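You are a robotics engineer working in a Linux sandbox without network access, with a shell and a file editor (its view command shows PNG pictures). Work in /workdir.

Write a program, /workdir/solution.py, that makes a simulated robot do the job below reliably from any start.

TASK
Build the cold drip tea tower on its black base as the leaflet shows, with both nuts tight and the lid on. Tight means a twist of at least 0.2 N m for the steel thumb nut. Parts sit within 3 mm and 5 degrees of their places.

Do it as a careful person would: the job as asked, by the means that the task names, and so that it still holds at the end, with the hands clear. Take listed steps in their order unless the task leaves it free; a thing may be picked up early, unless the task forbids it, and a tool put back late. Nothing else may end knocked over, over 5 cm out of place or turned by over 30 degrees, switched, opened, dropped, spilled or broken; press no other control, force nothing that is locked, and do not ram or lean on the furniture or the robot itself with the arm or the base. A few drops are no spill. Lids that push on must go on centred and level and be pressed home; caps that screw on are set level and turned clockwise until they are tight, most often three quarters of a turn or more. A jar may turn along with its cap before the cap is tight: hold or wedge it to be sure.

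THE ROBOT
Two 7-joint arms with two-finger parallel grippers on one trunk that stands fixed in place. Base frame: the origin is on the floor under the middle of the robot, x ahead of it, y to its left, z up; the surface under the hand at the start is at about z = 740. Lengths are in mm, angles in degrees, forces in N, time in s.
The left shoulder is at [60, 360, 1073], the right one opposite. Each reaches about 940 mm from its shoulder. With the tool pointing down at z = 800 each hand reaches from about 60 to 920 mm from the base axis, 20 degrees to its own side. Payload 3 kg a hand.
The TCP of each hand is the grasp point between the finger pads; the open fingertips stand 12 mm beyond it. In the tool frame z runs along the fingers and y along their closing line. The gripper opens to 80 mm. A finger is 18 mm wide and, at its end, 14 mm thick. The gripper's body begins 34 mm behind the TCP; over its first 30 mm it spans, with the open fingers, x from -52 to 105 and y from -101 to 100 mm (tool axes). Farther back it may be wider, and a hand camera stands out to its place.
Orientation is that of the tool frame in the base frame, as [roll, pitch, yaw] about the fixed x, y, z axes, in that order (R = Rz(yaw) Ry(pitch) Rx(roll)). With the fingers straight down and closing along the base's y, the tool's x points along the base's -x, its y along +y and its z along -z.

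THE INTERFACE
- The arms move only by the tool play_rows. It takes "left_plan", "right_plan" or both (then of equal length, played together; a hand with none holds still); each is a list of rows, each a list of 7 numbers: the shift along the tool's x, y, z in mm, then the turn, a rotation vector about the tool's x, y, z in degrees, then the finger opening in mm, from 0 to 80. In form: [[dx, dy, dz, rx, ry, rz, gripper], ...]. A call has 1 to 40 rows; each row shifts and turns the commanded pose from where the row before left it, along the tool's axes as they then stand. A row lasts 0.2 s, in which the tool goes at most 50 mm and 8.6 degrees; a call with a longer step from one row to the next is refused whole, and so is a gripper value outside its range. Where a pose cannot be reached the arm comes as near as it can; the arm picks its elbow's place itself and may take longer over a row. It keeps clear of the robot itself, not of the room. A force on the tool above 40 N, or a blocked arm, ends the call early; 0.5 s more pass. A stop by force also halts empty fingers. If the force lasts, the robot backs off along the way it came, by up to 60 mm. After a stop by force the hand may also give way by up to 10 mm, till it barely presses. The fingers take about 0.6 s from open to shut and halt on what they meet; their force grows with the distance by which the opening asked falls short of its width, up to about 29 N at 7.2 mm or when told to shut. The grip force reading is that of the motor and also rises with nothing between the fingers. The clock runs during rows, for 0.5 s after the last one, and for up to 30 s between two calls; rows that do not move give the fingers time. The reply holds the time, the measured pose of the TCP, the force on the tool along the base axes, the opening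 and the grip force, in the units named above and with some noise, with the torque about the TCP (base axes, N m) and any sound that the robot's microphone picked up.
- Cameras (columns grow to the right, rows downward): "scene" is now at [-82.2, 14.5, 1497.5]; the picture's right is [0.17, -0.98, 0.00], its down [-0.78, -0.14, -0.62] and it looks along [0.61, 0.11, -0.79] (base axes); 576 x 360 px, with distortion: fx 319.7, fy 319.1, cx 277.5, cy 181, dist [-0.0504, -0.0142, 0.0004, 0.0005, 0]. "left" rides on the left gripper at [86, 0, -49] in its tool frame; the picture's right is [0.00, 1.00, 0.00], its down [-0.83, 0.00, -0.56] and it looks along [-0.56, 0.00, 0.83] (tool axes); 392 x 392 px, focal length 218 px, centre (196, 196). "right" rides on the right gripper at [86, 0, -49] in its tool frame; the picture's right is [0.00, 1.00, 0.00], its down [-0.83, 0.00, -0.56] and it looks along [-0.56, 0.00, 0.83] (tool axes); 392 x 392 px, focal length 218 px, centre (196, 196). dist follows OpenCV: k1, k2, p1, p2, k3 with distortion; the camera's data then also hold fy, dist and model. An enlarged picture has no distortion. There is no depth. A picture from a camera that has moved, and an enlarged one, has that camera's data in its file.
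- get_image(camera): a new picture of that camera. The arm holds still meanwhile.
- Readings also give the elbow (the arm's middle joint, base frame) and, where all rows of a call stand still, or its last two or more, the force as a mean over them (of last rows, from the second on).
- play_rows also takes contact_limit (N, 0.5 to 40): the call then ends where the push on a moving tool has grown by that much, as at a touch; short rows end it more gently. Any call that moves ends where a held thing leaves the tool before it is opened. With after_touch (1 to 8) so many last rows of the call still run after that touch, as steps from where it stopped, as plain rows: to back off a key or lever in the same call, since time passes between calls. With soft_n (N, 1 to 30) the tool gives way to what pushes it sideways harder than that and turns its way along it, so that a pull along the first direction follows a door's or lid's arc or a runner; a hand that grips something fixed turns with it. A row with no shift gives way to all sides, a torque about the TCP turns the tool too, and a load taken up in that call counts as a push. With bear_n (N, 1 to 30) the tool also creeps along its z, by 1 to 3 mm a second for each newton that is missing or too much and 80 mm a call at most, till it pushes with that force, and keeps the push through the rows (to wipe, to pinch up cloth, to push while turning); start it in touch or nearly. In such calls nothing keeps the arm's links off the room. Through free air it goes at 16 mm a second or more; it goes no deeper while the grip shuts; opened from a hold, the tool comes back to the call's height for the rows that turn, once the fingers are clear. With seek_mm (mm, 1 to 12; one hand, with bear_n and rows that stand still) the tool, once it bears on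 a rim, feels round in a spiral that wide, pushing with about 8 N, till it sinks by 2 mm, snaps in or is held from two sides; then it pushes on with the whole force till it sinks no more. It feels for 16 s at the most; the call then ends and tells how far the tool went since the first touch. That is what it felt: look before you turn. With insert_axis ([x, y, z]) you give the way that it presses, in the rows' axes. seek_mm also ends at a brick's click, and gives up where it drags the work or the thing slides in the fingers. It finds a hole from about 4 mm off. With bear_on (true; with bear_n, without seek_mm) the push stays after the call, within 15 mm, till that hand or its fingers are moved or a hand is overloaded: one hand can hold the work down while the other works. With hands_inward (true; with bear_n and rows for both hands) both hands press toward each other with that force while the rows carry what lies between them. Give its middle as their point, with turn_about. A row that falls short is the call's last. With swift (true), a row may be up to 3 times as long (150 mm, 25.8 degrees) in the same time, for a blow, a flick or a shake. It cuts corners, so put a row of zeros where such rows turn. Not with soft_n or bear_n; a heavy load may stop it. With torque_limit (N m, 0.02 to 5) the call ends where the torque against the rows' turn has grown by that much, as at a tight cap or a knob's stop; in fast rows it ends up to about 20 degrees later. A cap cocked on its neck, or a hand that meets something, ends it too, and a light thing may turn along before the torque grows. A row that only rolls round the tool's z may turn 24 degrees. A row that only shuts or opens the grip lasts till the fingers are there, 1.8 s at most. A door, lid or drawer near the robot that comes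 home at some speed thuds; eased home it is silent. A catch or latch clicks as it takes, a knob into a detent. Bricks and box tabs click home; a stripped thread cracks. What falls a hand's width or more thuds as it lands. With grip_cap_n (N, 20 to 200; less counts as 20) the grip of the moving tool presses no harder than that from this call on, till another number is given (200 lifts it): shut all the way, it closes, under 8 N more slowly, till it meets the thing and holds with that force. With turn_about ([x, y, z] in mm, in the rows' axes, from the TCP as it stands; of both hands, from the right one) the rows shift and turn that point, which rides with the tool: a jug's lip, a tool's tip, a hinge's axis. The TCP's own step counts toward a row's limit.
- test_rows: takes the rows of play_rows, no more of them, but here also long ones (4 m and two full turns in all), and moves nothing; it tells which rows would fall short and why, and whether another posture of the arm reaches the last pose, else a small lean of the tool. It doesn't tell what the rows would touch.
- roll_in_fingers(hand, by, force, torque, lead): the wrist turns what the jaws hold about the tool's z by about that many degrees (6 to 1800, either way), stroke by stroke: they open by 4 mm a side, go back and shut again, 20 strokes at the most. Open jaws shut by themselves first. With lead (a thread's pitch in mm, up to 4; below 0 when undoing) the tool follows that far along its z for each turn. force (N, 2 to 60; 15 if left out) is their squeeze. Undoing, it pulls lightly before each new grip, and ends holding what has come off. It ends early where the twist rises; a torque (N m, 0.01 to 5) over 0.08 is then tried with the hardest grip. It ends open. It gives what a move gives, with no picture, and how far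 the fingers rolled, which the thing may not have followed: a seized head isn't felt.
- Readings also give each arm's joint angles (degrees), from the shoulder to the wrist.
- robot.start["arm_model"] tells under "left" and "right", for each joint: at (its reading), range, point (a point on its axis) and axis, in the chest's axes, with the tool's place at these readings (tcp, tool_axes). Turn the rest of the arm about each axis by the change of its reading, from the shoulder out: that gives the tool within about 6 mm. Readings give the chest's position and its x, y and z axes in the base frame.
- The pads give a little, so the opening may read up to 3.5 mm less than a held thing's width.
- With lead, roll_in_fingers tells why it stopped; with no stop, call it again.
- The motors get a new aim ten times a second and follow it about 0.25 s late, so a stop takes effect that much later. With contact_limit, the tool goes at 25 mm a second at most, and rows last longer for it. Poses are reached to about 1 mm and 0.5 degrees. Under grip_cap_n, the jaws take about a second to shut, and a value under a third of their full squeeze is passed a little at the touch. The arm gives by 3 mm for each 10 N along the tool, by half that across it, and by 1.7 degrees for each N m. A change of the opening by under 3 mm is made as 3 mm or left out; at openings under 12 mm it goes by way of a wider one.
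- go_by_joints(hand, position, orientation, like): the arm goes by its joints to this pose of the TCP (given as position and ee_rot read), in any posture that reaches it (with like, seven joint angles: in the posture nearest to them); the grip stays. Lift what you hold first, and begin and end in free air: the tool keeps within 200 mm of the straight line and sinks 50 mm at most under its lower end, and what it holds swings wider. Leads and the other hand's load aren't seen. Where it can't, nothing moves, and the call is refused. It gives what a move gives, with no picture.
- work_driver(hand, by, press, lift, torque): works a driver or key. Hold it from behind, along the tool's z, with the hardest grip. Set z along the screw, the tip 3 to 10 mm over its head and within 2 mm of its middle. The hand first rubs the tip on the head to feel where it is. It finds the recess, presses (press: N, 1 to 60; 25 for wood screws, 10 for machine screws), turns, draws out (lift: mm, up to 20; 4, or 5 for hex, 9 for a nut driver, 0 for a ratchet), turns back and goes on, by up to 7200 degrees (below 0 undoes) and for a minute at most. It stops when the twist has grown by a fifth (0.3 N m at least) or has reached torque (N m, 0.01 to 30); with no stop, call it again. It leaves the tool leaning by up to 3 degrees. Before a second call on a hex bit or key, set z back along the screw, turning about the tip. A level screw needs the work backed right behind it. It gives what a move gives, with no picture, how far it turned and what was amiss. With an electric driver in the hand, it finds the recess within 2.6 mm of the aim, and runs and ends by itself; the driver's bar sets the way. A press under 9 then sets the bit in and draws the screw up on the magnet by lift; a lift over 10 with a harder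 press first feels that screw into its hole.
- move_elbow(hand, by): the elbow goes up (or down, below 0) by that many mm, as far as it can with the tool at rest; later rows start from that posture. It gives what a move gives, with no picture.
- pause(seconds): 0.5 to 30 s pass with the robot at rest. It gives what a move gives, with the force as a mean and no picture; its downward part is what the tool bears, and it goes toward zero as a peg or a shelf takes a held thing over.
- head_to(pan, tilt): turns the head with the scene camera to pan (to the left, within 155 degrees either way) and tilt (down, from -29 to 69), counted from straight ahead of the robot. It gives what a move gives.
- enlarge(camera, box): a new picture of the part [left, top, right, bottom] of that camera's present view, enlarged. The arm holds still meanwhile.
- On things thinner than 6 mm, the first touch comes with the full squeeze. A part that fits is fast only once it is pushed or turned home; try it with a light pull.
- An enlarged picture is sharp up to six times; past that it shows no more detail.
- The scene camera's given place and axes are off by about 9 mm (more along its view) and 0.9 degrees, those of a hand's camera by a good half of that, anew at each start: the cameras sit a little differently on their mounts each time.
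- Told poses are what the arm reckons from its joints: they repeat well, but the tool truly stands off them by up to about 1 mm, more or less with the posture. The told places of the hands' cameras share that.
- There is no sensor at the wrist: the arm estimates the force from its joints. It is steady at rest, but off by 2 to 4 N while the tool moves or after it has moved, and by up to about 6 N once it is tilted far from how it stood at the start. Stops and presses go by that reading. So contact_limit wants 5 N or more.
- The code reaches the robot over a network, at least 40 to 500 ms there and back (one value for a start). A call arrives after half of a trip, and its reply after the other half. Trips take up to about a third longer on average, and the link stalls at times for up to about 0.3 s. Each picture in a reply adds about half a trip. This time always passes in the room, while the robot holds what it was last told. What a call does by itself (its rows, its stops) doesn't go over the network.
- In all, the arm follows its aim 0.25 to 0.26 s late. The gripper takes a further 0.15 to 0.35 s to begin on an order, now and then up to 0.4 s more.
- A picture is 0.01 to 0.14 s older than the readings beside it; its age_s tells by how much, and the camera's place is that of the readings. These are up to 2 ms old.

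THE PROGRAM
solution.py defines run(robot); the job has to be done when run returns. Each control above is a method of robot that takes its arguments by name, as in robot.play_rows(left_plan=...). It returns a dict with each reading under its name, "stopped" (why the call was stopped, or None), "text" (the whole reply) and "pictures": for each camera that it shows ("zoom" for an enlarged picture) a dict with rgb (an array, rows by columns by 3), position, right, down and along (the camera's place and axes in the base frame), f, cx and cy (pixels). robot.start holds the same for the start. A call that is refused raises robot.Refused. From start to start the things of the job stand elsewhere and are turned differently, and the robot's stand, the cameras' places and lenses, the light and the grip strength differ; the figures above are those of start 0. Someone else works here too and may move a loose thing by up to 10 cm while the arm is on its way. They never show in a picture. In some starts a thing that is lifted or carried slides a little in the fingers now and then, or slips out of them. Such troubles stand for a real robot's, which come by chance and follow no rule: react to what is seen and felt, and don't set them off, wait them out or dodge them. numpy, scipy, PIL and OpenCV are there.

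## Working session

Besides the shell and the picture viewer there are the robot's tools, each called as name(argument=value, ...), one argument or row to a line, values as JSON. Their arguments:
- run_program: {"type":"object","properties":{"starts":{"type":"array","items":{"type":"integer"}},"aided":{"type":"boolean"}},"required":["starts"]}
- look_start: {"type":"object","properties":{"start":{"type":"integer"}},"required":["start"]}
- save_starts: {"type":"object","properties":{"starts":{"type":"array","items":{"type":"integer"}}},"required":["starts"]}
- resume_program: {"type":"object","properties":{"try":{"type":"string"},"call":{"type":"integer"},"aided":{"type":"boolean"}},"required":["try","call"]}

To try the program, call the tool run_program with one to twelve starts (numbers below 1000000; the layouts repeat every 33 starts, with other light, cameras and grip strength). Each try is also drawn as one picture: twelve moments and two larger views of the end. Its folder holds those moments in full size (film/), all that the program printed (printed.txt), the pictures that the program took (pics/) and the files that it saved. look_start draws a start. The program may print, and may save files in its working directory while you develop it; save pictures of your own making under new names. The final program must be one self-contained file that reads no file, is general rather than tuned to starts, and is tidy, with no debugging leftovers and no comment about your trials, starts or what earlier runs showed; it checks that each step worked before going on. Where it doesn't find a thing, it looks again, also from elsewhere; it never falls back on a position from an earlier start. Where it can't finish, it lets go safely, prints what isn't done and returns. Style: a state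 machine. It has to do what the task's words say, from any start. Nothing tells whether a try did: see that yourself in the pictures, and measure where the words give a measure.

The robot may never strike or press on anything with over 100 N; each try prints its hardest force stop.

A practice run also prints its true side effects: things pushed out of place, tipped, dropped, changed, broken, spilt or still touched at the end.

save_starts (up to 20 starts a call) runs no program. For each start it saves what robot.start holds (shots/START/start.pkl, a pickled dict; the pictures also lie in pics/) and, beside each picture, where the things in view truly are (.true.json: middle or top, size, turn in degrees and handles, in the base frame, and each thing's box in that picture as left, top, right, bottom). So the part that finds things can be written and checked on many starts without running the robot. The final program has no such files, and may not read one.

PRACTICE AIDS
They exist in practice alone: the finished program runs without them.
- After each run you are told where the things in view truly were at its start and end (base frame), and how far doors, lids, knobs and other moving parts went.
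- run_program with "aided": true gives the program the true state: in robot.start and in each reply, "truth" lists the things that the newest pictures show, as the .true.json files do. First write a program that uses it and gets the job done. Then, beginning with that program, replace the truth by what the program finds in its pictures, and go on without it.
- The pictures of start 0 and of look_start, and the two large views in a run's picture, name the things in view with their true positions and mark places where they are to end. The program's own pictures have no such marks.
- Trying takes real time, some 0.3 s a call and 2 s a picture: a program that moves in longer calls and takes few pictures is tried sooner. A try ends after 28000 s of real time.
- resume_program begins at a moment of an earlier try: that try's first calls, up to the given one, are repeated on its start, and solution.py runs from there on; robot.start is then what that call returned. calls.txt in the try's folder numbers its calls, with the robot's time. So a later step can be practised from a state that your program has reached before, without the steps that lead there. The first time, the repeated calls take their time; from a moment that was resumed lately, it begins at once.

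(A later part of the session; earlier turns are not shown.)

```bash
cd /workdir && grep -v -E "go_by_joints|route" runs/046_start138/log.txt | cut -c1-260 | head -190
```

```text
[   0.0 c0] STATE choose flask cpu 1 pics 0
[   0.0 c0] STATE scout flask cpu 2 pics 0
[ 178.8 c19]   accept inspect flask True q [0.7  0.7  0.49 0.36] col 0.39 [955.91 -43.32 739.31] yaw 0.00 lean 0.00 moved [-0.74  0.21 -0.31] 
[ 178.8 c19]   stroke left excess 90 0
[ 178.8 c19]   stroke left excess 90 0
[ 178.8 c19]   stroke left excess 90 0
[ 178.8 c19]   stroke left excess 90 0
[ 178.8 c19]   stroke right excess 90 way 90 push 133 merit 74 start [ 894.45 -189.25  761.  ] tilt 30
[ 178.8 c19]   stroke right excess 90 0
[ 178.8 c19]   stroke right excess 90 0
[ 178.8 c19]   stroke right excess 90 0
[ 178.8 c19]   choose dark shelf left RELAY w 58 tilt 18 gap 11 ease 52 [629.76  89.91 756.04] part lean 0
[ 178.8 c19] STATE choose flask cpu 15 pics 2
[ 178.8 c19]   stroke left excess 90 0
[ 178.8 c19]   stroke left excess 90 0
[ 178.8 c19]   stroke left excess 90 0
[ 178.8 c19]   stroke left excess 90 0
[ 178.8 c19]   stroke right excess 90 way 90 push 133 merit 74 start [ 894.45 -189.25  761.  ] tilt 30
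[ 178.8 c19]   stroke right excess 90 0
[ 178.8 c19]   stroke right excess 90 0
[ 178.8 c19]   stroke right excess 90 0
[ 178.8 c19]   choose dark shelf left RELAY w 58 tilt 18 gap 11 ease 52 [629.76  89.91 756.04] part lean 0
[ 178.8 c19] STATE approach flask cpu 24 pics 2
[ 201.8 c20]     rows1 l [339.8, 525.7, 1219.9] [-179.8, 0.1, -180.0] F [-0.5, -2.5, 1.1] M [0.23, -0.09, 0.08] w 79.9 j [-30, -42, 0, 135, 0, 87, -30]  
[ 219.7 c30]   accept confirm green glass True q [0.48] col 0.97 [883.89  88.46 739.83] yaw -0.00 lean 0.00 moved [-0.62 -1.96 -0.15] 
[ 219.7 c30]   accept confirm sieve True q [0.69] col 0.87 [ 444.85 -110.22  740.21] yaw -0.00 lean 0.00 moved [-1.73 -1.46 -0.02] 
[ 219.7 c30] STATE grasp flask cpu 25 pics 4
[ 222.4 c31]     rows2 l [629.0, 89.5, 1012.0] [-179.8, -17.9, 101.1] F [0.4, -0.8, -0.3] M [0.04, 0.13, 0.08] w 79.9 j [28, 24, 1, 93, -14, 76, -44]  
[ 231.9 c32]     rows40 l [628.9, 90.6, 811.6] [-179.8, -17.9, 101.2] F [-0.5, -0.9, 0.4] M [-0.01, 0.15, 0.12] w 79.9 j [28, 40, 1, 98, -17, 55, -39]  
[ 233.5 c33]     rows4 l [628.7, 91.5, 790.8] [-179.8, -17.9, 101.1] F [0.5, -0.8, 0.7] M [-0.12, 0.2, 0.09] w 79.9 j [28, 43, 1, 97, -18, 53, -38]  
[ 233.5 c33]   lower free 
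[ 235.1 c35]     rows2 l [628.7, 89.2, 792.2] [-179.8, -17.9, 101.2] F [-0.8, -2.0, 0.6] M [0.05, 0.05, 0.03] w 79.9 j [28, 43, 1, 97, -18, 54, -38]  
[ 235.1 c35]   steer err [ 0.61  0.06 -0.07] [ 0.13 -0.17 -0.11]
[ 238.9 c36]     rows15 l [628.8, 89.0, 757.8] [-179.8, -17.9, 101.2] F [-0.4, -0.7, 0.1] M [-0.03, 0.05, 0.06] w 79.9 j [28, 47, 1, 96, -18, 51, -37]  
[ 238.9 c36]   lower free 
[ 238.9 c37]   steer err [ 0.33  0.2  -0.57] [ 0.13 -0.17 -0.11]
[ 240.7 c38]     rows1 l [628.8, 89.0, 758.0] [-179.8, -17.9, 101.2] F [-0.3, -0.7, 0.2] M [-0.04, 0.04, 0.06] w 58.1 j [28, 47, 1, 96, -18, 51, -37]  
[ 242.1 c39]     rows1 l [628.8, 89.0, 757.9] [-179.8, -17.9, 101.2] F [-0.6, -0.6, 0.3] M [-0.12, 0.05, 0.05] w 57.5 j [28, 47, 1, 96, -18, 51, -37]  
[ 242.1 c39] STATE lift flask cpu 26 pics 6
[ 246.2 c40]     rows17 l [628.6, 89.1, 1012.4] [-179.8, -17.9, 101.2] F [0.2, -1.9, -1.0] M [0.0, 0.2, -0.05] w 57.5 j [27, 24, 3, 93, -15, 76, -44]  
[ 246.2 c40] STATE set_down flask cpu 26 pics 6
[ 246.2 c41]   held dark shelf q 0.90 foot [-5.49 -0.08 17.04] moved [-0.22 -0.08  0.28] turn [0.17 0.28 0.18] 
[ 246.2 c41]   stroke left excess 90 0
[ 246.2 c41]   stroke left excess 90 0
[ 246.2 c41]   stroke left excess 90 0
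[ 246.2 c41]   stroke left excess 90 0
[ 246.2 c41]   stroke right excess 90 way 90 push 133 merit 74 start [ 894.45 -189.25  761.  ] tilt 30
[ 246.2 c41]   stroke right excess 90 0
[ 246.2 c41]   stroke right excess 90 0
[ 246.2 c41]   stroke right excess 90 0
[ 260.8 c45]   held dark shelf q 0.91 foot [-5.43  0.01 16.99] moved [ 0.07  0.09 -0.05] turn [-0.06  0.11 -0.09] 
[ 260.8 c45]   accept confirm first nut True q [0.74] col 0.33 [491.54 -16.01 739.82] yaw -5.12 lean 0.00 moved [-1.4   2.37 -0.01] 
[ 262.6 c46]     rows2 l [629.9, -174.7, 857.8] [179.8, -17.6, -29.8] F [0.4, -0.5, -0.1] M [-0.01, -0.11, 0.13] w 57.5 j [44, 49, 0, 82, -7, 32, -161]  
[ 269.4 c47]     rows30 l [630.6, -175.2, 757.7] [179.9, -17.8, -29.8] F [0.0, -1.5, 2.6] M [0.12, -0.13, 0.16] w 57.5 j [43, 61, 0, 76, -9, 26, -159]  
[ 269.4 c47]   lower free 
[ 270.8 c48]     rows1 l [630.1, -175.1, 756.1] [179.9, -17.7, -29.8] F [0.2, -1.4, 1.4] M [0.06, 0.13, 0.17] w 60.5 j [43, 61, 0, 76, -10, 26, -159]  
[ 272.1 c49]     rows1 l [630.1, -175.1, 756.2] [179.9, -17.7, -29.8] F [0.2, -1.4, 1.4] M [0.06, 0.13, 0.16] w 79.4 j [43, 61, 0, 76, -10, 26, -159]  
[ 274.5 c50]     rows8 l [629.9, -175.2, 855.8] [179.9, -17.7, -29.9] F [0.4, -2.2, 0.8] M [0.25, 0.06, 0.1] w 79.4 j [43, 49, 1, 82, -9, 32, -160]  
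[ 274.5 c50] STATE choose flask cpu 34 pics 8
[ 274.5 c50]   stroke left excess 90 0
[ 274.5 c50]   stroke left excess 90 0
[ 274.5 c50]   stroke left excess 90 0
[ 274.5 c50]   stroke left excess 90 0
[ 274.5 c50]   stroke right excess 90 way 90 push 133 merit 74 start [ 894.45 -189.25  761.  ] tilt 30
[ 274.5 c50]   stroke right excess 90 0
[ 274.5 c50]   stroke right excess 90 0
[ 274.5 c50]   stroke right excess 90 0
[ 274.5 c50]   choose dark shelf right direct w 58 tilt 30 gap 6 ease 41 [ 694.95 -212.5   757.39] part lean 0
[ 274.5 c50] STATE approach flask cpu 42 pics 8
[ 283.6 c51]     rows1 r [339.6, -524.9, 1220.0] [-179.8, 0.0, -179.9] F [-0.2, -0.1, 0.2] M [0.08, -0.08, -0.03] w 79.9 j [-30, -42, 0, 135, 0, 87, -30]  
[ 305.3 c63]   accept confirm blue glass True q [0.51] col 0.89 [276.58 -17.58 739.86] yaw -0.00 lean 0.01 moved [-5.14  3.05  0.77] 
[ 305.3 c63]   accept confirm lid True q [0.51] col 0.63 [412.54 -16.73 739.24] yaw -0.00 lean 0.00 moved [-7.4   5.79 -0.05] 
[ 305.3 c63] STATE grasp flask cpu 44 pics 10
[ 308.0 c64]     rows2 r [695.0, -211.5, 857.4] [-179.9, 30.1, -29.6] F [0.6, 1.1, 2.2] M [0.0, -0.17, 0.03] w 79.9 j [7, 48, 1, 77, 18, 80, -149]  
[ 311.6 c65]     rows14 r [695.0, -211.1, 791.1] [-179.9, 30.1, -29.7] F [0.7, 0.4, 3.5] M [-0.06, -0.12, 0.16] w 79.9 j [7, 54, 2, 76, 17, 75, -150]  
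[ 311.6 c65]   lower free 
[ 313.2 c67]     rows2 r [693.9, -212.0, 791.5] [-179.9, 30.1, -29.7] F [0.4, 0.3, 3.6] M [-0.08, -0.17, 0.05] w 79.9 j [7, 54, 2, 76, 17, 75, -150]  
[ 314.4 c68]     rows2 r [693.9, -211.9, 791.4] [-179.9, 30.1, -29.7] F [0.3, 0.3, 3.6] M [-0.09, -0.16, 0.05] w 79.9 j [7, 54, 2, 76, 17, 75, -150]  
[ 314.4 c68]   steer err [0.64 0.18 0.38] [-0.09  0.   -0.13]
[ 317.9 c69]     rows14 r [694.8, -211.9, 757.9] [-179.9, 30.1, -29.7] F [0.8, 1.1, 2.8] M [0.07, -0.08, 0.13] w 79.9 j [7, 58, 2, 74, 17, 73, -151]  
[ 317.9 c69]   lower free 
[ 317.9 c70]   accept confirm dark shelf True q [0.52] col 0.87 [ 634.02 -181.66  739.99] yaw 145.98 lean 0.07 moved [ 4.52 -7.31  0.53] 
[ 320.7 c71]     rows8 r [694.2, -211.2, 857.8] [-179.9, 30.1, -29.6] F [1.1, 0.3, 2.3] M [-0.06, -0.03, -0.04] w 79.9 j [7, 48, 1, 77, 17, 80, -149]  
[ 320.7 c71] STATE choose flask cpu 44 pics 12
[ 320.7 c71]   stroke left excess 90 0
[ 320.7 c71]   stroke left excess 90 0
[ 320.7 c71]   stroke left excess 90 0
[ 320.7 c71]   stroke left excess 90 0
[ 320.7 c71]   stroke right excess 90 way 90 push 133 merit 74 start [ 894.45 -189.25  761.  ] tilt 30
[ 320.7 c71]   stroke right excess 90 0
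[ 320.7 c71]   stroke right excess 90 0
[ 320.7 c71]   stroke right excess 90 0
[ 320.7 c71]   choose dark shelf right direct w 58 tilt 30 gap 5 ease 42 [ 696.19 -223.63  757.29] part lean 0
[ 320.7 c71] STATE approach flask cpu 51 pics 12
[ 329.1 c72]     rows1 r [694.2, -211.2, 857.6] [-179.9, 30.1, -29.6] F [1.2, 0.6, 2.3] M [-0.11, 0.01, -0.04] w 79.9 j [7, 48, 1, 77, 17, 80, -149]  
[ 330.3 c74]   accept confirm dark shelf True q [0.97] col 0.93 [ 630.09 -174.39  739.44] yaw 150.20 lean 0.08 moved [-3.92  7.27 -0.55] 
[ 330.3 c75]   accept confirm blue glass True q [0.35] col 0.89 [271.39 -15.52 739.51] yaw -0.00 lean 0.01 moved [-10.33   5.1    0.41] 
[ 330.3 c75]   accept confirm lid True q [0.47] col 0.63 [412.67 -17.01 739.22] yaw -0.00 lean 0.00 moved [-7.27  5.51 -0.07] 
[ 330.3 c75] STATE choose flask cpu 52 pics 14
[ 330.3 c75]   stroke left excess 90 0
[ 330.3 c75]   stroke left excess 90 0
[ 330.3 c75]   stroke left excess 90 0
[ 330.3 c75]   stroke left excess 90 0
[ 330.3 c75]   stroke right excess 90 way 90 push 133 merit 74 start [ 894.45 -189.25  761.  ] tilt 30
[ 330.3 c75]   stroke right excess 90 0
[ 330.3 c75]   stroke right excess 90 0
[ 330.3 c75]   stroke right excess 90 0
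[ 330.3 c75]   choose dark shelf right direct w 58 tilt 30 gap 5 ease 41 [ 695.19 -211.68  756.73] part lean 0
[ 330.3 c75] STATE approach flask cpu 60 pics 14
[ 340.1 c76]     rows1 r [696.5, -223.4, 857.6] [-179.9, 30.1, -34.1] F [0.9, 1.5, 2.4] M [-0.09, -0.04, 0.11] w 79.9 j [6, 47, 1, 79, 19, 79, -147]  
[ 341.3 c79]   accept confirm blue glass True q [0.49] col 0.88 [275.74 -18.05 739.9 ] yaw 0.00 lean 0.00 moved [-5.98  2.57  0.8 ] 
[ 341.3 c79]   accept confirm lid True q [0.52] col 0.70 [412.03 -16.77 739.18] yaw -0.00 lean 0.00 moved [-7.91  5.75 -0.11] 
[ 341.3 c79] STATE grasp flask cpu 61 pics 16
[ 343.8 c80]     rows2 r [695.1, -211.7, 856.7] [-179.9, 30.1, -30.0] F [1.5, 0.6, 2.7] M [-0.05, -0.1, 0.06] w 79.9 j [7, 48, 1, 77, 17, 80, -149]  
[ 347.1 c81]     rows13 r [695.5, -211.9, 792.4] [-179.9, 30.1, -30.0] F [0.0, 1.0, 2.8] M [-0.18, -0.27, 0.06] w 79.9 j [7, 54, 2, 76, 17, 75, -150]  
[ 347.1 c81]   lower free 
[ 348.8 c83]     rows2 r [695.4, -211.9, 792.4] [-179.9, 30.1, -30.0] F [-0.1, 0.9, 2.8] M [-0.2, -0.24, 0.06] w 79.9 j [7, 54, 2, 76, 17, 75, -150]  
[ 348.8 c83]   steer err [-0.61  0.11 -0.5 ] [-0.06  0.03  0.2 ]
[ 352.5 c84]     rows15 r [695.4, -212.0, 757.4] [-179.9, 30.1, -30.0] F [0.8, 1.6, 3.5] M [-0.12, -0.07, 0.28] w 79.9 j [6, 58, 2, 74, 17, 73, -150]  
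[ 352.5 c84]   lower free 
[ 352.5 c85]   accept confirm dark shelf True q [0.51] col 0.93 [ 635.62 -178.74  740.2 ] yaw 147.22 lean 0.12 moved [ 5.89 -4.31  0.56] 
[ 354.7 c86]     rows4 r [698.6, -218.7, 757.3] [-179.9, 30.1, -32.2] F [1.8, 1.0, 2.5] M [-0.13, 0.01, 0.09] w 79.9 j [6, 58, 2, 74, 18, 73, -149]  
[ 354.7 c86]   steer err [ 0.09 -0.67  0.13] [-0.04  0.05 -0.53]
[ 356.0 c87]     rows1 r [698.6, -218.7, 757.3] [-179.9, 30.1, -32.2] F [1.7, 1.1, 2.6] M [-0.13, -0.01, 0.07] w 58.3 j [6, 58, 2, 74, 18, 73, -149]  
[ 357.1 c88]     rows1 r [698.6, -218.7, 757.3] [-179.9, 30.1, -32.2] F [1.5, 1.0, 2.8] M [-0.12, 0.03, 0.08] w 57.8 j [6, 58, 2, 74, 18, 73, -149]  
[ 357.1 c88] STATE lift flask cpu 61 pics 18
[ 359.5 c89]     rows8 r [698.5, -218.7, 858.1] [-179.9, 30.0, -32.2] F [1.2, 1.1, 2.1] M [-0.04, -0.16, -0.1] w 57.8 j [6, 48, 1, 77, 18, 80, -148]  
[ 359.5 c89] STATE rake flask cpu 61 pics 18
[ 359.5 c89]   stroke right excess 90 way 90 push 133 merit 74 start [ 894.77 -188.95  761.23] tilt 30
[ 365.3 c92]   held dark shelf q 0.54 foot [-60.09   0.03  63.2 ] moved [-4.13  0.03 10.99] turn [ 0.04  5.17 -0.14] 
[ 366.9 c93]     rows1 r [921.9, -218.0, 911.7] [-180.0, 30.1, -136.5] F [1.9, -0.2, -0.1] M [-0.09, 0.32, 0.14] w 57.8 j [7, 66, 0, 45, 25, 46, -50]  
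[ 366.9 c93]   accept confirm flask True q [0.49] col 0.83 [957.57 -40.6  739.1 ] yaw -0.00 lean 0.00 moved [ 1.66  2.72 -0.21] 
[ 366.9 c93]   stroke right excess 93 0
[ 366.9 c93] STATE set_down flask cpu 64 pics 19
[ 366.9 c94]   held dark shelf q 0.54 foot [-59.3    0.02  62.84] moved [ 0.79 -0.   -0.35] turn [-0.07  0.14 -0.11] 
[ 369.7 c95]     rows1 r [921.9, -218.0, 911.6] [-180.0, 30.1, -136.5] F [2.0, 0.0, -0.2] M [-0.1, 0.34, 0.16] w 57.8 j [7, 66, 0, 45, 25, 46, -50]  
[ 376.4 c99]   held dark shelf q 0.54 foot [-59.28  -0.01  62.94] moved [ 0.02 -0.04  0.1 ] turn [-0.04  0.    0.06] 
[ 378.0 c100]     rows1 r [608.4, -213.6, 872.1] [179.9, 29.9, -2.9] F [-0.3, 0.0, 0.7] M [0.08, -0.29, 0.02] w 57.8 j [13, 35, 0, 97, 8, 78, -168]  
[ 378.0 c100]   accept confirm lid True q [0.5] col 0.73 [417.34 -19.83 739.2 ] yaw 0.00 lean 0.00 moved [-2.6   2.69 -0.09] 
[ 379.4 c101]     rows2 r [608.4, -213.6, 872.1] [179.9, 29.9, -2.9] F [-0.3, 0.2, 0.7] M [0.07, -0.27, 0.03] w 57.8 j [13, 35, 0, 97, 8, 78, -168]  
[ 386.6 c102]     rows32 r [608.8, -214.0, 767.5] [179.9, 29.9, -2.9] F [-0.3, 1.0, 0.3] M [-0.03, -0.24, 0.26] w 57.8 j [12, 46, 1, 95, 8, 68, -169]  
[ 386.6 c102]   lower free 
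[ 388.1 c103]     rows1 r [608.8, -214.0, 767.6] [179.9, 29.9, -2.9] F [-0.1, 1.2, 1.0] M [-0.04, -0.1, 0.29] w 61.8 j [12, 46, 1, 95, 8, 68, -169]  
[ 389.4 c104]     rows1 r [608.8, -214.0, 767.5] [179.9, 29.9, -2.9] F [0.1, 1.6, 0.9] M [-0.08, -0.09, 0.28] w 79.7 j [12, 46, 1, 95, 8, 68, -169]  
[ 391.8 c105]     rows8 r [608.3, -214.3, 868.2] [179.9, 29.9, -2.9] F [-0.3, 0.7, 0.6] M [0.03, -0.03, 0.09] w 79.7 j [11, 35, 2, 97, 7, 77, -168]  
[ 391.8 c105] STATE choose flask cpu 66 pics 21
[ 391.8 c105] STATE scout flask cpu 67 pics 21
[ 427.1 c123]   accept inspect flask True q [0.67 0.67 0.51 0.33] col 0.41 [956.14 -43.42 738.93] yaw 0.00 lean 0.01 moved [-1.43 -2.82 -0.17] 
[ 427.1 c123]   stroke left excess 90 0
[ 427.1 c123]   stroke left excess 90 0
[ 427.1 c123]   stroke left excess 90 0
[ 427.1 c123]   stroke left excess 90 0
[ 427.1 c123]   stroke right excess 90 way 90 push 133 merit 74 start [ 894.65 -189.34  761.  ] tilt 30
[ 427.1 c123]   stroke right excess 90 0
[ 427.1 c123]   stroke right excess 90 0
[ 427.1 c123]   stroke right excess 90 0
[ 427.1 c123]   choose dark shelf right direct w 58 tilt 30 gap 6 ease 38 [ 599.99 -211.49  757.39] part lean 0
[ 427.1 c123] STATE choose flask cpu 78 pics 23
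[ 427.1 c123]   stroke left excess 90 0
[ 427.1 c123]   stroke left excess 90 0
[ 427.1 c123]   stroke left excess 90 0
[ 427.1 c123]   stroke left excess 90 0
[ 427.1 c123]   stroke right excess 90 way 90 push 133 merit 74 start [ 894.65 -189.34  761.  ] tilt 30
[ 427.1 c123]   stroke right excess 90 0
[ 427.1 c123]   stroke right excess 90 0
[ 427.1 c123]   stroke right excess 90 0
[ 427.1 c123]   choose dark shelf right direct w 58 tilt 30 gap 6 ease 38 [ 599.99 -211.49  757.39] part lean 0
[ 427.1 c123] STATE approach flask cpu 85 pics 23
[ 445.7 c124]     rows1 r [832.6, -84.9, 1072.8] [180.0, -40.0, 19.5] F [1.6, -0.2, -0.9] M [-0.1, 0.1, 0.09] w 79.7 j [19, 34, 1, 85, -2, 21, -179]  
[ 451.3 c128]   accept confirm dark shelf True q [0.99] col 0.91 [ 527.31 -211.11  740.01] yaw 178.07 lean 0.02 moved [ 2.31 -1.11  0.01] 
[ 451.3 c129]   accept confirm first nut True q [0.65] col 0.33 [491.78 -16.64 739.96] yaw 14.56 lean 0.00 moved [-1.16  1.74  0.13] 
[ 451.3 c129]   accept confirm lid True q [0.64] col 0.66 [415.3  -19.02 739.24] yaw 0.00 lean 0.00 moved [-4.64  3.49 -0.04] 
[ 451.3 c129] STATE grasp flask cpu 86 pics 25
[ 453.7 c130]     rows2 r [602.1, -213.6, 857.8] [-179.9, 30.1, -1.9] F [0.4, 0.5, 2.0] M [-0.07, -0.11, 0.12] w 79.7 j [11, 35, 2, 98, 6, 76, -168]  
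[ 457.2 c131]     rows14 r [602.3, -213.9, 793.4] [-179.9, 30.1, -2.0] F [1.1, 0.3, 1.6] M [0.07, -0.11, 0.16] w 79.7 j [10, 42, 3, 98, 6, 70, -169]  
[ 457.2 c131]   lower free 
[ 458.9 c133]     rows2 r [601.6, -213.9, 792.2] [-179.9, 30.1, -2.0] F [1.5, 0.3, 1.4] M [0.06, -0.06, 0.05] w 79.7 j [10, 42, 3, 98, 6, 70, -169]  
[ 458.9 c133]   steer err [-0.07  0.2  -0.05] [-0.07 -0.02  0.13]
[ 462.6 c134]     rows15 r [602.6, -213.7, 757.8] [-179.9, 30.1, -2.0] F [-0.1, -0.4, 2.0] M [0.09, -0.18, 0.03] w 79.7 j [10, 46, 3, 96, 6, 67, -169]  
[ 462.6 c134]   lower free 
[ 464.3 c136]     rows2 r [601.7, -212.4, 756.9] [-179.9, 30.1, -1.4] F [0.2, -0.1, 1.4] M [0.17, -0.23, 0.02] w 79.7 j [10, 46, 3, 96, 6, 67, -169]  
[ 465.4 c137]     rows2 r [601.7, -211.2, 757.0] [-179.9, 30.1, -1.4] F [0.4, -0.8, 1.4] M [0.14, -0.27, 0.03] w 79.7 j [10, 46, 3, 96, 6, 67, -169]  
[ 465.4 c137]   steer err [ 0.32 -0.58  0.44] [-0.06  0.02 -0.03]
[ 466.8 c138]     rows1 r [601.6, -211.3, 757.0] [-179.9, 30.1, -1.5] F [0.1, -0.6, 1.3] M [0.14, -0.28, 0.03] w 58.6 j [10, 46, 3, 96, 6, 67, -169]  
[ 467.9 c139]     rows1 r [601.6, -211.3, 757.0] [-179.9, 30.0, -1.4] F [0.0, -0.7, 1.3] M [0.17, -0.33, 0.04] w 57.8 j [10, 46, 3, 96, 6, 67, -169]  
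[ 467.9 c139] STATE lift flask cpu 86 pics 27
[ 470.2 c140]     rows8 r [602.0, -211.3, 857.3] [-179.9, 30.0, -1.4] F [-0.2, -0.5, 0.9] M [0.16, -0.25, -0.05] w 57.8 j [11, 35, 3, 98, 6, 76, -168]  
[ 470.2 c140] STATE rake flask cpu 86 pics 27
[ 470.2 c140]   stroke right excess 90 way 90 push 133 merit 74 start [ 894.89 -189.11  760.93] tilt 30
[ 477.4 c144]   held dark shelf q 0.54 foot [-54.07   0.07  59.03] moved [2.13 0.07 7.03] turn [-0.12  5.01 -0.  ] 
```

View /workdir/runs/046_start138/film.png

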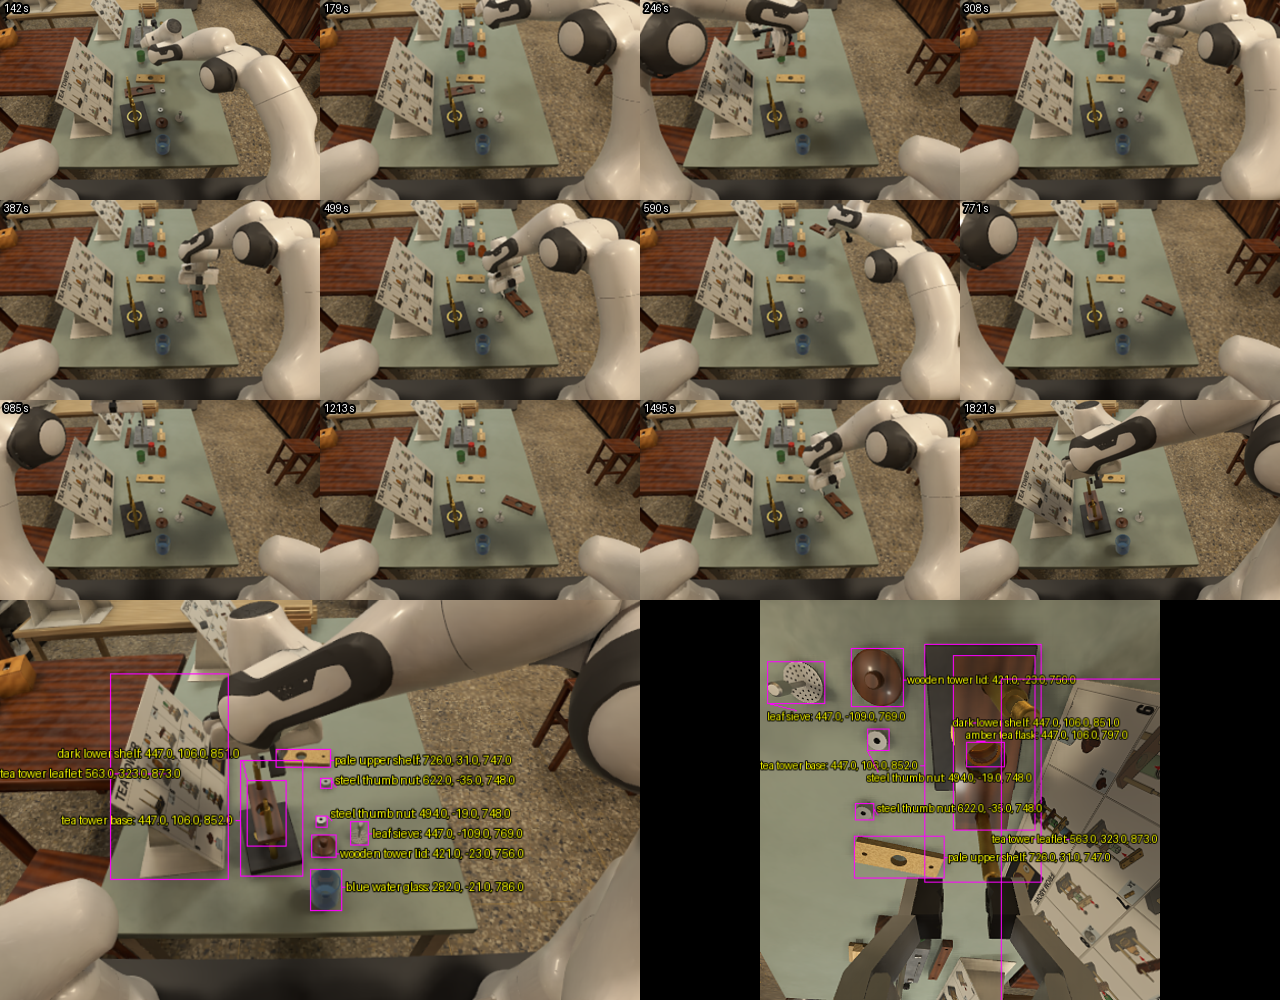

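```bash
cd /workdir && grep -v -E "go_by_joints|route|stroke .* 0$" runs/046_start138/log.txt | awk -F'c' '1' | sed -n '128,400p' | grep -v -E "rows[12] |steer|accept confirm (lid|blue|first|second|sieve)" | cut -c1-220 | head -130; ls runs/046_start138 | grep -E "^o.*(dark|flask)" | head -50
```

```text
[ 467.9 c139] STATE lift flask cpu 86 pics 27
[ 470.2 c140]     rows8 r [602.0, -211.3, 857.3] [-179.9, 30.0, -1.4] F [-0.2, -0.5, 0.9] M [0.16, -0.25, -0.05] w 57.8 j [11, 35, 3, 98, 6, 76, -168]  
[ 470.2 c140] STATE rake flask cpu 86 pics 27
[ 470.2 c140]   stroke right excess 90 way 90 push 133 merit 74 start [ 894.89 -189.11  760.93] tilt 30
[ 477.4 c144]   held dark shelf q 0.54 foot [-54.07   0.07  59.03] moved [2.13 0.07 7.03] turn [-0.12  5.01 -0.  ] 
[ 478.9 c145]   accept confirm flask True q [0.55] col 0.83 [958.54 -40.14 738.59] yaw -0.00 lean 0.01 moved [ 2.41  3.29 -0.34] 
[ 478.9 c145] STATE set_down flask cpu 89 pics 28
[ 478.9 c146]   held dark shelf q 0.52 foot [-53.32   0.14  58.75] moved [ 0.75  0.06 -0.28] turn [-0.02  0.15 -0.19] 
[ 489.1 c151]   held dark shelf q 0.54 foot [-53.22   0.23  58.73] moved [ 0.1   0.09 -0.01] turn [ 0.18  0.02 -0.21] 
[ 499.2 c154]     rows32 r [591.8, -173.2, 766.2] [179.8, 30.4, 28.2] F [-0.6, 0.3, -1.1] M [0.06, -0.28, 0.11] w 57.8 j [21, 46, 0, 95, -4, 70, -185]  
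[ 499.2 c154]   lower free 
[ 504.4 c157]     rows8 r [591.5, -173.3, 866.7] [179.7, 30.3, 28.2] F [-0.1, -0.1, -0.8] M [0.14, -0.07, 0.03] w 79.9 j [21, 35, 0, 97, -4, 78, -186]  
[ 504.4 c157] STATE choose flask cpu 91 pics 30
[ 504.4 c157] STATE scout flask cpu 92 pics 30
[ 540.1 c175]   accept inspect flask True q [0.71 0.7  0.49 0.33] col 0.40 [956.59 -43.21 738.39] yaw -0.00 lean 0.01 moved [-1.95 -3.07 -0.2 ] 
[ 540.1 c175]   stroke right excess 91 way 90 push 133 merit 74 start [ 895.11 -189.13  761.  ] tilt 30
[ 540.1 c175]   choose dark shelf right direct w 58 tilt 30 gap 6 ease 24 [ 590.77 -173.95  757.39] part lean 0
[ 540.1 c175] STATE choose flask cpu 102 pics 32
[ 540.1 c175]   stroke right excess 91 way 90 push 133 merit 74 start [ 895.11 -189.13  761.  ] tilt 30
[ 540.1 c175]   choose dark shelf right direct w 58 tilt 30 gap 6 ease 24 [ 590.77 -173.95  757.39] part lean 0
[ 540.1 c175] STATE approach flask cpu 109 pics 32
[ 563.5 c180]   accept confirm dark shelf True q [1.] col 0.91 [ 525.52 -206.82  739.34] yaw -152.35 lean 0.01 moved [ 0.52  3.18 -0.66] 
[ 563.5 c181] STATE grasp flask cpu 110 pics 34
[ 569.3 c183]     rows14 r [591.7, -172.2, 790.8] [-180.0, 30.0, 27.8] F [-0.4, 0.4, 0.7] M [0.07, -0.22, 0.12] w 79.9 j [18, 43, 3, 96, -6, 71, -184]  
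[ 569.3 c183]   lower free 
[ 574.5 c186]     rows14 r [590.0, -173.6, 757.0] [-180.0, 30.0, 27.8] F [0.2, -0.2, -0.2] M [0.12, -0.15, 0.09] w 79.9 j [18, 46, 3, 95, -6, 68, -183]  
[ 574.5 c186]   lower free 
[ 574.5 c187]   accept confirm dark shelf True q [0.45] col 0.70 [ 530.39 -207.45  740.03] yaw -150.56 lean 0.04 moved [5.84 0.06 0.21] 
[ 576.5 c188]     rows4 r [594.2, -170.7, 757.5] [180.0, 30.0, 29.1] F [-0.1, 0.3, 0.0] M [-0.02, -0.21, 0.01] w 79.9 j [18, 47, 3, 94, -7, 69, -184]  
[ 580.2 c191] STATE lift flask cpu 110 pics 36
[ 582.5 c192]     rows8 r [595.7, -171.0, 857.6] [180.0, 29.9, 29.1] F [0.0, 0.7, -0.2] M [0.11, -0.24, 0.0] w 57.8 j [18, 36, 3, 96, -6, 78, -185]  
[ 582.5 c192] STATE rake flask cpu 110 pics 36
[ 582.5 c192]   stroke right excess 91 way 90 push 133 merit 74 start [ 895.44 -188.82  761.27] tilt 30
[ 590.0 c196]   held dark shelf q 0.55 foot [-58.02   0.06  62.92] moved [-2.1   0.06 10.69] turn [ 0.    5.55 -0.03] 
[ 591.6 c197]   accept confirm flask True q [0.58] col 0.85 [958.48 -39.56 738.23] yaw -0.00 lean 0.01 moved [ 1.89  3.65 -0.17] 
[ 591.6 c197] STATE set_down flask cpu 113 pics 37
[ 591.6 c198]   held dark shelf q 0.55 foot [-56.61   0.17  62.42] moved [ 1.41  0.1  -0.51] turn [ 0.07  0.26 -0.09] 
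[ 601.9 c203]   held dark shelf q 0.50 foot [-57.02   0.17  62.46] moved [-0.41  0.01  0.04] turn [ 0.08 -0.07 -0.04] 
[ 612.2 c206]     rows32 r [483.9, -280.5, 768.8] [180.0, 30.0, -120.6] F [1.5, 1.6, 1.3] M [-0.38, 0.13, 0.2] w 57.8 j [10, 22, 1, 143, 104, 22, -150]  
[ 612.2 c206]   lower free 
[ 617.3 c209]     rows8 r [483.3, -280.1, 868.8] [180.0, 30.0, -120.6] F [1.9, -0.3, 2.2] M [-0.15, 0.19, 0.11] w 79.9 j [10, 3, 1, 152, 80, 22, -123]  
[ 617.3 c209] STATE choose flask cpu 115 pics 39
[ 617.3 c209] STATE scout flask cpu 117 pics 39
[ 649.7 c227]   accept inspect flask True q [0.68 0.67 0.5  0.33] col 0.39 [956.47 -43.37 738.5 ] yaw -0.00 lean 0.01 moved [-2.02 -3.81  0.27] 
[ 649.7 c227]   stroke right excess 91 way 90 push 133 merit 74 start [ 894.97 -189.28  761.  ] tilt 30
[ 649.7 c227]   choose dark shelf right direct w 58 tilt 30 gap 6 ease 33 [ 488.48 -275.51  757.39] part lean 0
[ 649.7 c227] STATE choose flask cpu 127 pics 41
[ 649.7 c227]   stroke right excess 91 way 90 push 133 merit 74 start [ 894.97 -189.28  761.  ] tilt 30
[ 649.7 c227]   choose dark shelf right direct w 58 tilt 30 gap 6 ease 33 [ 488.48 -275.51  757.39] part lean 0
[ 649.7 c227] STATE approach flask cpu 135 pics 41
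[ 675.2 c232]   accept confirm dark shelf True q [1.] col 0.92 [ 526.04 -212.63  739.46] yaw 57.42 lean 0.00 moved [ 1.04 -2.63 -0.54] 
[ 675.2 c233]   accept confirm green glass True q [0.57] col 0.68 [881.    88.29 739.64] yaw 0.00 lean 0.00 moved [-3.51 -2.13 -0.35] 
[ 675.2 c233] STATE grasp flask cpu 136 pics 43
[ 681.4 c235]     rows14 r [485.5, -275.9, 792.2] [-179.8, 30.0, -122.4] F [2.2, 0.3, 1.9] M [-0.25, 0.17, 0.22] w 79.9 j [11, 18, 1, 145, 102, 21, -145]  
[ 681.4 c235]   lower free 
[ 687.0 c238]     rows15 r [486.1, -275.7, 757.2] [-179.9, 30.0, -122.5] F [0.9, 0.6, 3.5] M [-0.31, 0.13, 0.1] w 79.9 j [12, 24, 0, 142, 109, 22, -152]  
[ 687.0 c238]   lower free 
[ 687.0 c239]   accept confirm dark shelf False q [0.47] col 0.00 [ 523.09 -218.29  739.99] yaw 56.42 lean 0.04 moved [-3.06 -6.28  0.42] 
[ 689.9 c240]     rows8 r [485.4, -276.1, 857.2] [-179.8, 30.0, -122.5] F [1.4, 0.9, 2.8] M [-0.25, 0.25, -0.07] w 79.9 j [12, 5, 1, 151, 86, 21, -126]  
[ 689.9 c240] STATE look_around flask cpu 136 pics 45
[ 689.9 c241]   accept dark shelf no fits
[ 689.9 c241] PRINT look_around, dark shelf: the part is not where it was
[ 689.9 c241] STATE recover flask cpu 137 pics 46
[ 694.6 c244]     rows4 r [485.4, -276.3, 882.0] [-179.8, 30.0, -122.5] F [2.0, 1.2, 2.6] M [-0.5, 0.29, 0.0] w 79.9 j [12, 0, 0, 153, 78, 21, -119]  
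[ 694.6 c244] STATE survey flask cpu 137 pics 46
[ 737.9 c281]   accept confirm base True q [0.72] col 0.85 [446.19 106.04 740.  ] yaw 14.03 lean 0.00 moved [ 0.07 -0.36  0.  ] 
[ 737.9 c281]   accept confirm green glass True q [0.47] col 0.97 [882.47  89.97 740.29] yaw -0.00 lean 0.01 moved [-2.04 -0.45  0.3 ] 
[ 737.9 c281]   accept dark shelf no fits
[ 737.9 c281]   accept find_in_tower dark shelf False q [0.16] col 0.00 [443.45 106.09 843.99] yaw 14.01 lean 0.00 moved  
[ 737.9 c281]   accept find_on_top dark shelf False q [0.62] col 0.00 [724.63  30.88 742.03] yaw 85.93 lean 0.77 moved  
[ 737.9 c281]   leaflet [562.5  323.79 740.69] yaw 5.31 lean 0.02 
[ 791.3 c302]   accept confirm base True q [0.72] col 0.84 [446.1  105.98 740.  ] yaw 14.08 lean 0.00 moved [-0.09 -0.05  0.  ] 
[ 791.3 c302]   accept confirm green glass True q [0.49] col 0.96 [882.36  90.05 740.5 ] yaw -0.00 lean 0.01 moved [-2.15 -0.38  0.52] 
[ 791.3 c302]   accept dark shelf no fits
[ 791.3 c302]   accept find_in_tower dark shelf False q [0.15] col 0.00 [442.14 102.13 844.33] yaw 15.55 lean 0.00 moved  
[ 791.3 c302]   accept dark shelf no fits
[ 791.3 c302]   leaflet [562.5  323.79 740.69] yaw 5.31 lean 0.02 
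[ 843.5 c322]   accept confirm base True q [0.73] col 0.80 [446.03 105.94 740.  ] yaw 14.13 lean 0.00 moved [-0.07 -0.05  0.  ] 
[ 843.5 c322]   accept confirm green glass True q [0.52] col 0.97 [882.28  90.03 740.4 ] yaw -0.00 lean 0.01 moved [-2.23 -0.39  0.41] 
[ 843.5 c322]   accept dark shelf no fits
[ 843.5 c322]   accept find_in_tower dark shelf False q [0.13] col 0.00 [442.45 102.23 844.17] yaw 15.68 lean 0.00 moved  
[ 843.5 c322]   accept dark shelf no fits
[ 843.5 c322]   leaflet [562.5  323.79 740.69] yaw 5.31 lean 0.02 
[ 903.1 c345]   accept confirm base True q [0.73] col 0.83 [446.06 106.08 740.  ] yaw 14.03 lean 0.00 moved [0.03 0.14 0.  ] 
[ 903.1 c345]   accept confirm green glass True q [0.5] col 0.97 [882.28  90.11 740.42] yaw -0.00 lean 0.01 moved [-2.23 -0.32  0.43] 
[ 903.1 c345]   accept dark shelf no fits
[ 903.1 c345]   accept find_in_tower dark shelf False q [0.14] col 0.00 [442.28 102.82 844.02] yaw 15.29 lean 0.01 moved  
[ 903.1 c345]   accept dark shelf no fits
[ 903.1 c345]   leaflet [562.5  323.79 740.69] yaw 5.31 lean 0.02 
[ 903.1 c345] PRINT survey, dark shelf: the dark shelf is not seen
[ 903.1 c345] STATE recover flask cpu 487 pics 86
[ 936.4 c347] STATE survey flask cpu 487 pics 86
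[ 985.0 c387]   accept confirm base True q [0.69] col 0.85 [446.15 106.2  740.  ] yaw 13.88 lean 0.00 moved [0.09 0.13 0.  ] 
[ 985.0 c387]   accept confirm green glass True q [0.45] col 0.96 [882.47  90.25 740.34] yaw -0.00 lean 0.00 moved [-2.04 -0.17  0.35] 
[ 985.0 c387]   accept find dark shelf True q [0.87 0.85 0.85 0.85] col 0.93 [ 525.68 -212.76  740.59] yaw 57.15 lean 0.01 moved  
[ 985.0 c387]   leaflet [562.5  323.79 740.69] yaw 5.31 lean 0.02 
[ 985.0 c387] STATE choose flask cpu 524 pics 102
[ 985.0 c387]   stroke right excess 91 way 90 push 133 merit 74 start [ 894.97 -189.28  761.  ] tilt 30
[ 985.0 c387]   choose dark shelf left RELAY w 12 tilt 0 gap 42 ease 34 [ 544.89 -225.17  755.09] part lean 0
[ 985.0 c387] STATE approach flask cpu 533 pics 102
[1024.2 c392]   accept inspect dark shelf True q [0.95 0.94] col 0.92 [ 525.51 -212.92  740.09] yaw 57.37 lean 0.00 moved [-0.18 -0.16 -0.5 ] 
[1024.2 c393] STATE grasp flask cpu 534 pics 104
[1030.2 c395]     rows14 l [544.7, -224.7, 788.8] [-179.8, 0.1, 57.5] F [0.0, -0.5, 1.3] M [0.09, 0.16, 0.03] w 26.2 j [48, 60, 3, 67, -3, 53, -71]  
[1030.2 c395]   lower free 
[1030.2 c396]   accept inspect dark shelf True q [0.94 0.93] col 0.73 [ 525.74 -212.88  740.4 ] yaw 57.28 lean 0.01 moved [0.23 0.04 0.31] 
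[1034.5 c397]     rows14 l [544.5, -224.4, 755.0] [-179.8, 0.1, 57.5] F [-0.2, -1.2, 0.2] M [0.24, 0.15, 0.18] w 26.2 j [48, 64, 3, 65, -3, 52, -71]  
[1034.5 c397]   lower free 
[1038.6 c401] STATE lift flask cpu 534 pics 106
[1041.0 c402]     rows8 l [544.1, -225.5, 855.0] [-179.9, 0.2, 57.5] F [-0.2, -0.8, -0.3] M [0.1, -0.05, -0.05] w 9.7 j [49, 53, 2, 69, -2, 58, -71]  
[1041.0 c402] STATE set_down flask cpu 534 pics 106
[1041.0 c403]   held dark shelf q 0.97 foot [  0.53 -24.06  14.97] moved [-0.06 -1.19  0.31] turn [-0.18 -0.09  0.07] 
[1041.0 c403]   stroke right excess 91 way 90 push 133 merit 74 start [ 894.97 -189.28  761.  ] tilt 30
[1054.0 c407]   held dark shelf q 0.96 foot [  0.52 -24.06  15.07] moved [-0.01 -0.    0.1 ] turn [-0.08  0.04 -0.04] 
[1062.1 c409]     rows29 l [536.8, -230.9, 755.5] [-179.8, -0.1, 29.9] F [0.8, -0.1, 0.3] M [-0.13, 0.24, -0.1] w 9.7 j [49, 64, 3, 65, -3, 52, -98]  
[1062.1 c409]   lower free 
[1067.3 c412]     rows8 l [537.0, -231.5, 855.0] [-179.8, -0.1, 29.9] F [-1.1, 0.4, 1.1] M [-0.07, -0.09, 0.02] w 26.7 j [50, 53, 2, 68, -2, 58, -98]  
[1067.3 c412] STATE choose flask cpu 543 pics 108
[1067.3 c412]   stroke right excess 91 way 90 push 133 merit 74 start [ 894.97 -189.28  761.  ] tilt 30
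[1067.3 c412]   choose dark shelf right direct w 58 tilt 30 gap 6 ease 23 [ 589.95 -172.5   757.39] part lean 0
[1067.3 c412] STATE approach flask cpu 551 pics 108
[1094.4 c423]   accept inspect dark shelf True q [0.99 0.99] col 0.91 [ 524.53 -209.82  739.87] yaw -150.05 lean 0.01 moved [-0.47  0.18 -0.13] 
[1094.4 c424] STATE grasp flask cpu 552 pics 110
[1100.4 c426]     rows13 r [589.4, -172.0, 792.4] [-179.9, 30.2, 30.0] F [-0.1, 0.1, 0.9] M [0.11, -0.2, 0.01] w 79.9 j [18, 42, 3, 97, -7, 71, -185]  
[1100.4 c426]   lower free 
[1100.4 c427]   accept inspect dark shelf True q [0.98 0.98] col 0.84 [ 524.21 -209.88  739.91] yaw -150.09 lean 0.06 moved [-0.33 -0.06  0.04] 
[1104.9 c428]     rows15 r [590.1, -171.7, 757.3] [-179.9, 30.1, 30.0] F [0.0, 1.1, 0.7] M [-0.03, -0.11, 0.21] w 79.9 j [18, 47, 3, 95, -7, 68, -185]  
[1104.9 c428]   lower free 
[1104.9 c429]   accept confirm dark shelf True q [0.47] col 0.64 [ 529.02 -208.58  740.16] yaw -149.55 lean 0.07 moved [4.81 1.31 0.25] 
[1106.7 c430]     rows3 r [593.6, -170.9, 757.5] [-179.9, 30.1, 30.5] F [0.4, 1.1, 1.0] M [-0.05, -0.08, 0.06] w 79.9 j [18, 47, 3, 94, -8, 69, -185]  
[1109.4 c432] STATE lift flask cpu 553 pics 112
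o001_inspect_flask.jpg
o005_held_dark_shelf.jpg
o006_held_dark_shelf.jpg
o010_confirm_dark_shelf.jpg
o011_confirm_dark_shelf.jpg
o016_confirm_dark_shelf.jpg
o017_held_dark_shelf.jpg
o018_confirm_flask.jpg
o019_held_dark_shelf.jpg
o020_held_dark_shelf.jpg
o022_inspect_flask.jpg
o024_confirm_dark_shelf.jpg
o027_held_dark_shelf.jpg
o028_confirm_flask.jpg
o029_held_dark_shelf.jpg
o030_held_dark_shelf.jpg
o031_inspect_flask.jpg
o033_confirm_dark_shelf.jpg
o034_confirm_dark_shelf.jpg
o035_held_dark_shelf.jpg
o036_confirm_flask.jpg
o037_held_dark_shelf.jpg
o038_held_dark_shelf.jpg
o040_inspect_flask.jpg
o042_confirm_dark_shelf.jpg
o046_confirm_dark_shelf.jpg
o049_find_in_tower_dark_shelf.jpg
o050_find_on_top_dark_shelf.jpg
o054_find_in_tower_dark_shelf.jpg
o058_find_in_tower_dark_shelf.jpg
o062_find_in_tower_dark_shelf.jpg
o066_find_dark_shelf.jpg
o068_inspect_dark_shelf.jpg
o069_inspect_dark_shelf.jpg
o070_held_dark_shelf.jpg
o071_held_dark_shelf.jpg
o072_inspect_dark_shelf.jpg
o073_inspect_dark_shelf.jpg
o074_confirm_dark_shelf.jpg
o075_held_dark_shelf.jpg
o076_confirm_flask.jpg
o077_held_dark_shelf.jpg
o078_held_dark_shelf.jpg
o081_inspect_flask.jpg
o083_inspect_dark_shelf.jpg
o084_inspect_dark_shelf.jpg
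o085_held_dark_shelf.jpg
o086_held_dark_shelf.jpg
o087_inspect_dark_shelf.jpg
o088_inspect_dark_shelf.jpg
```

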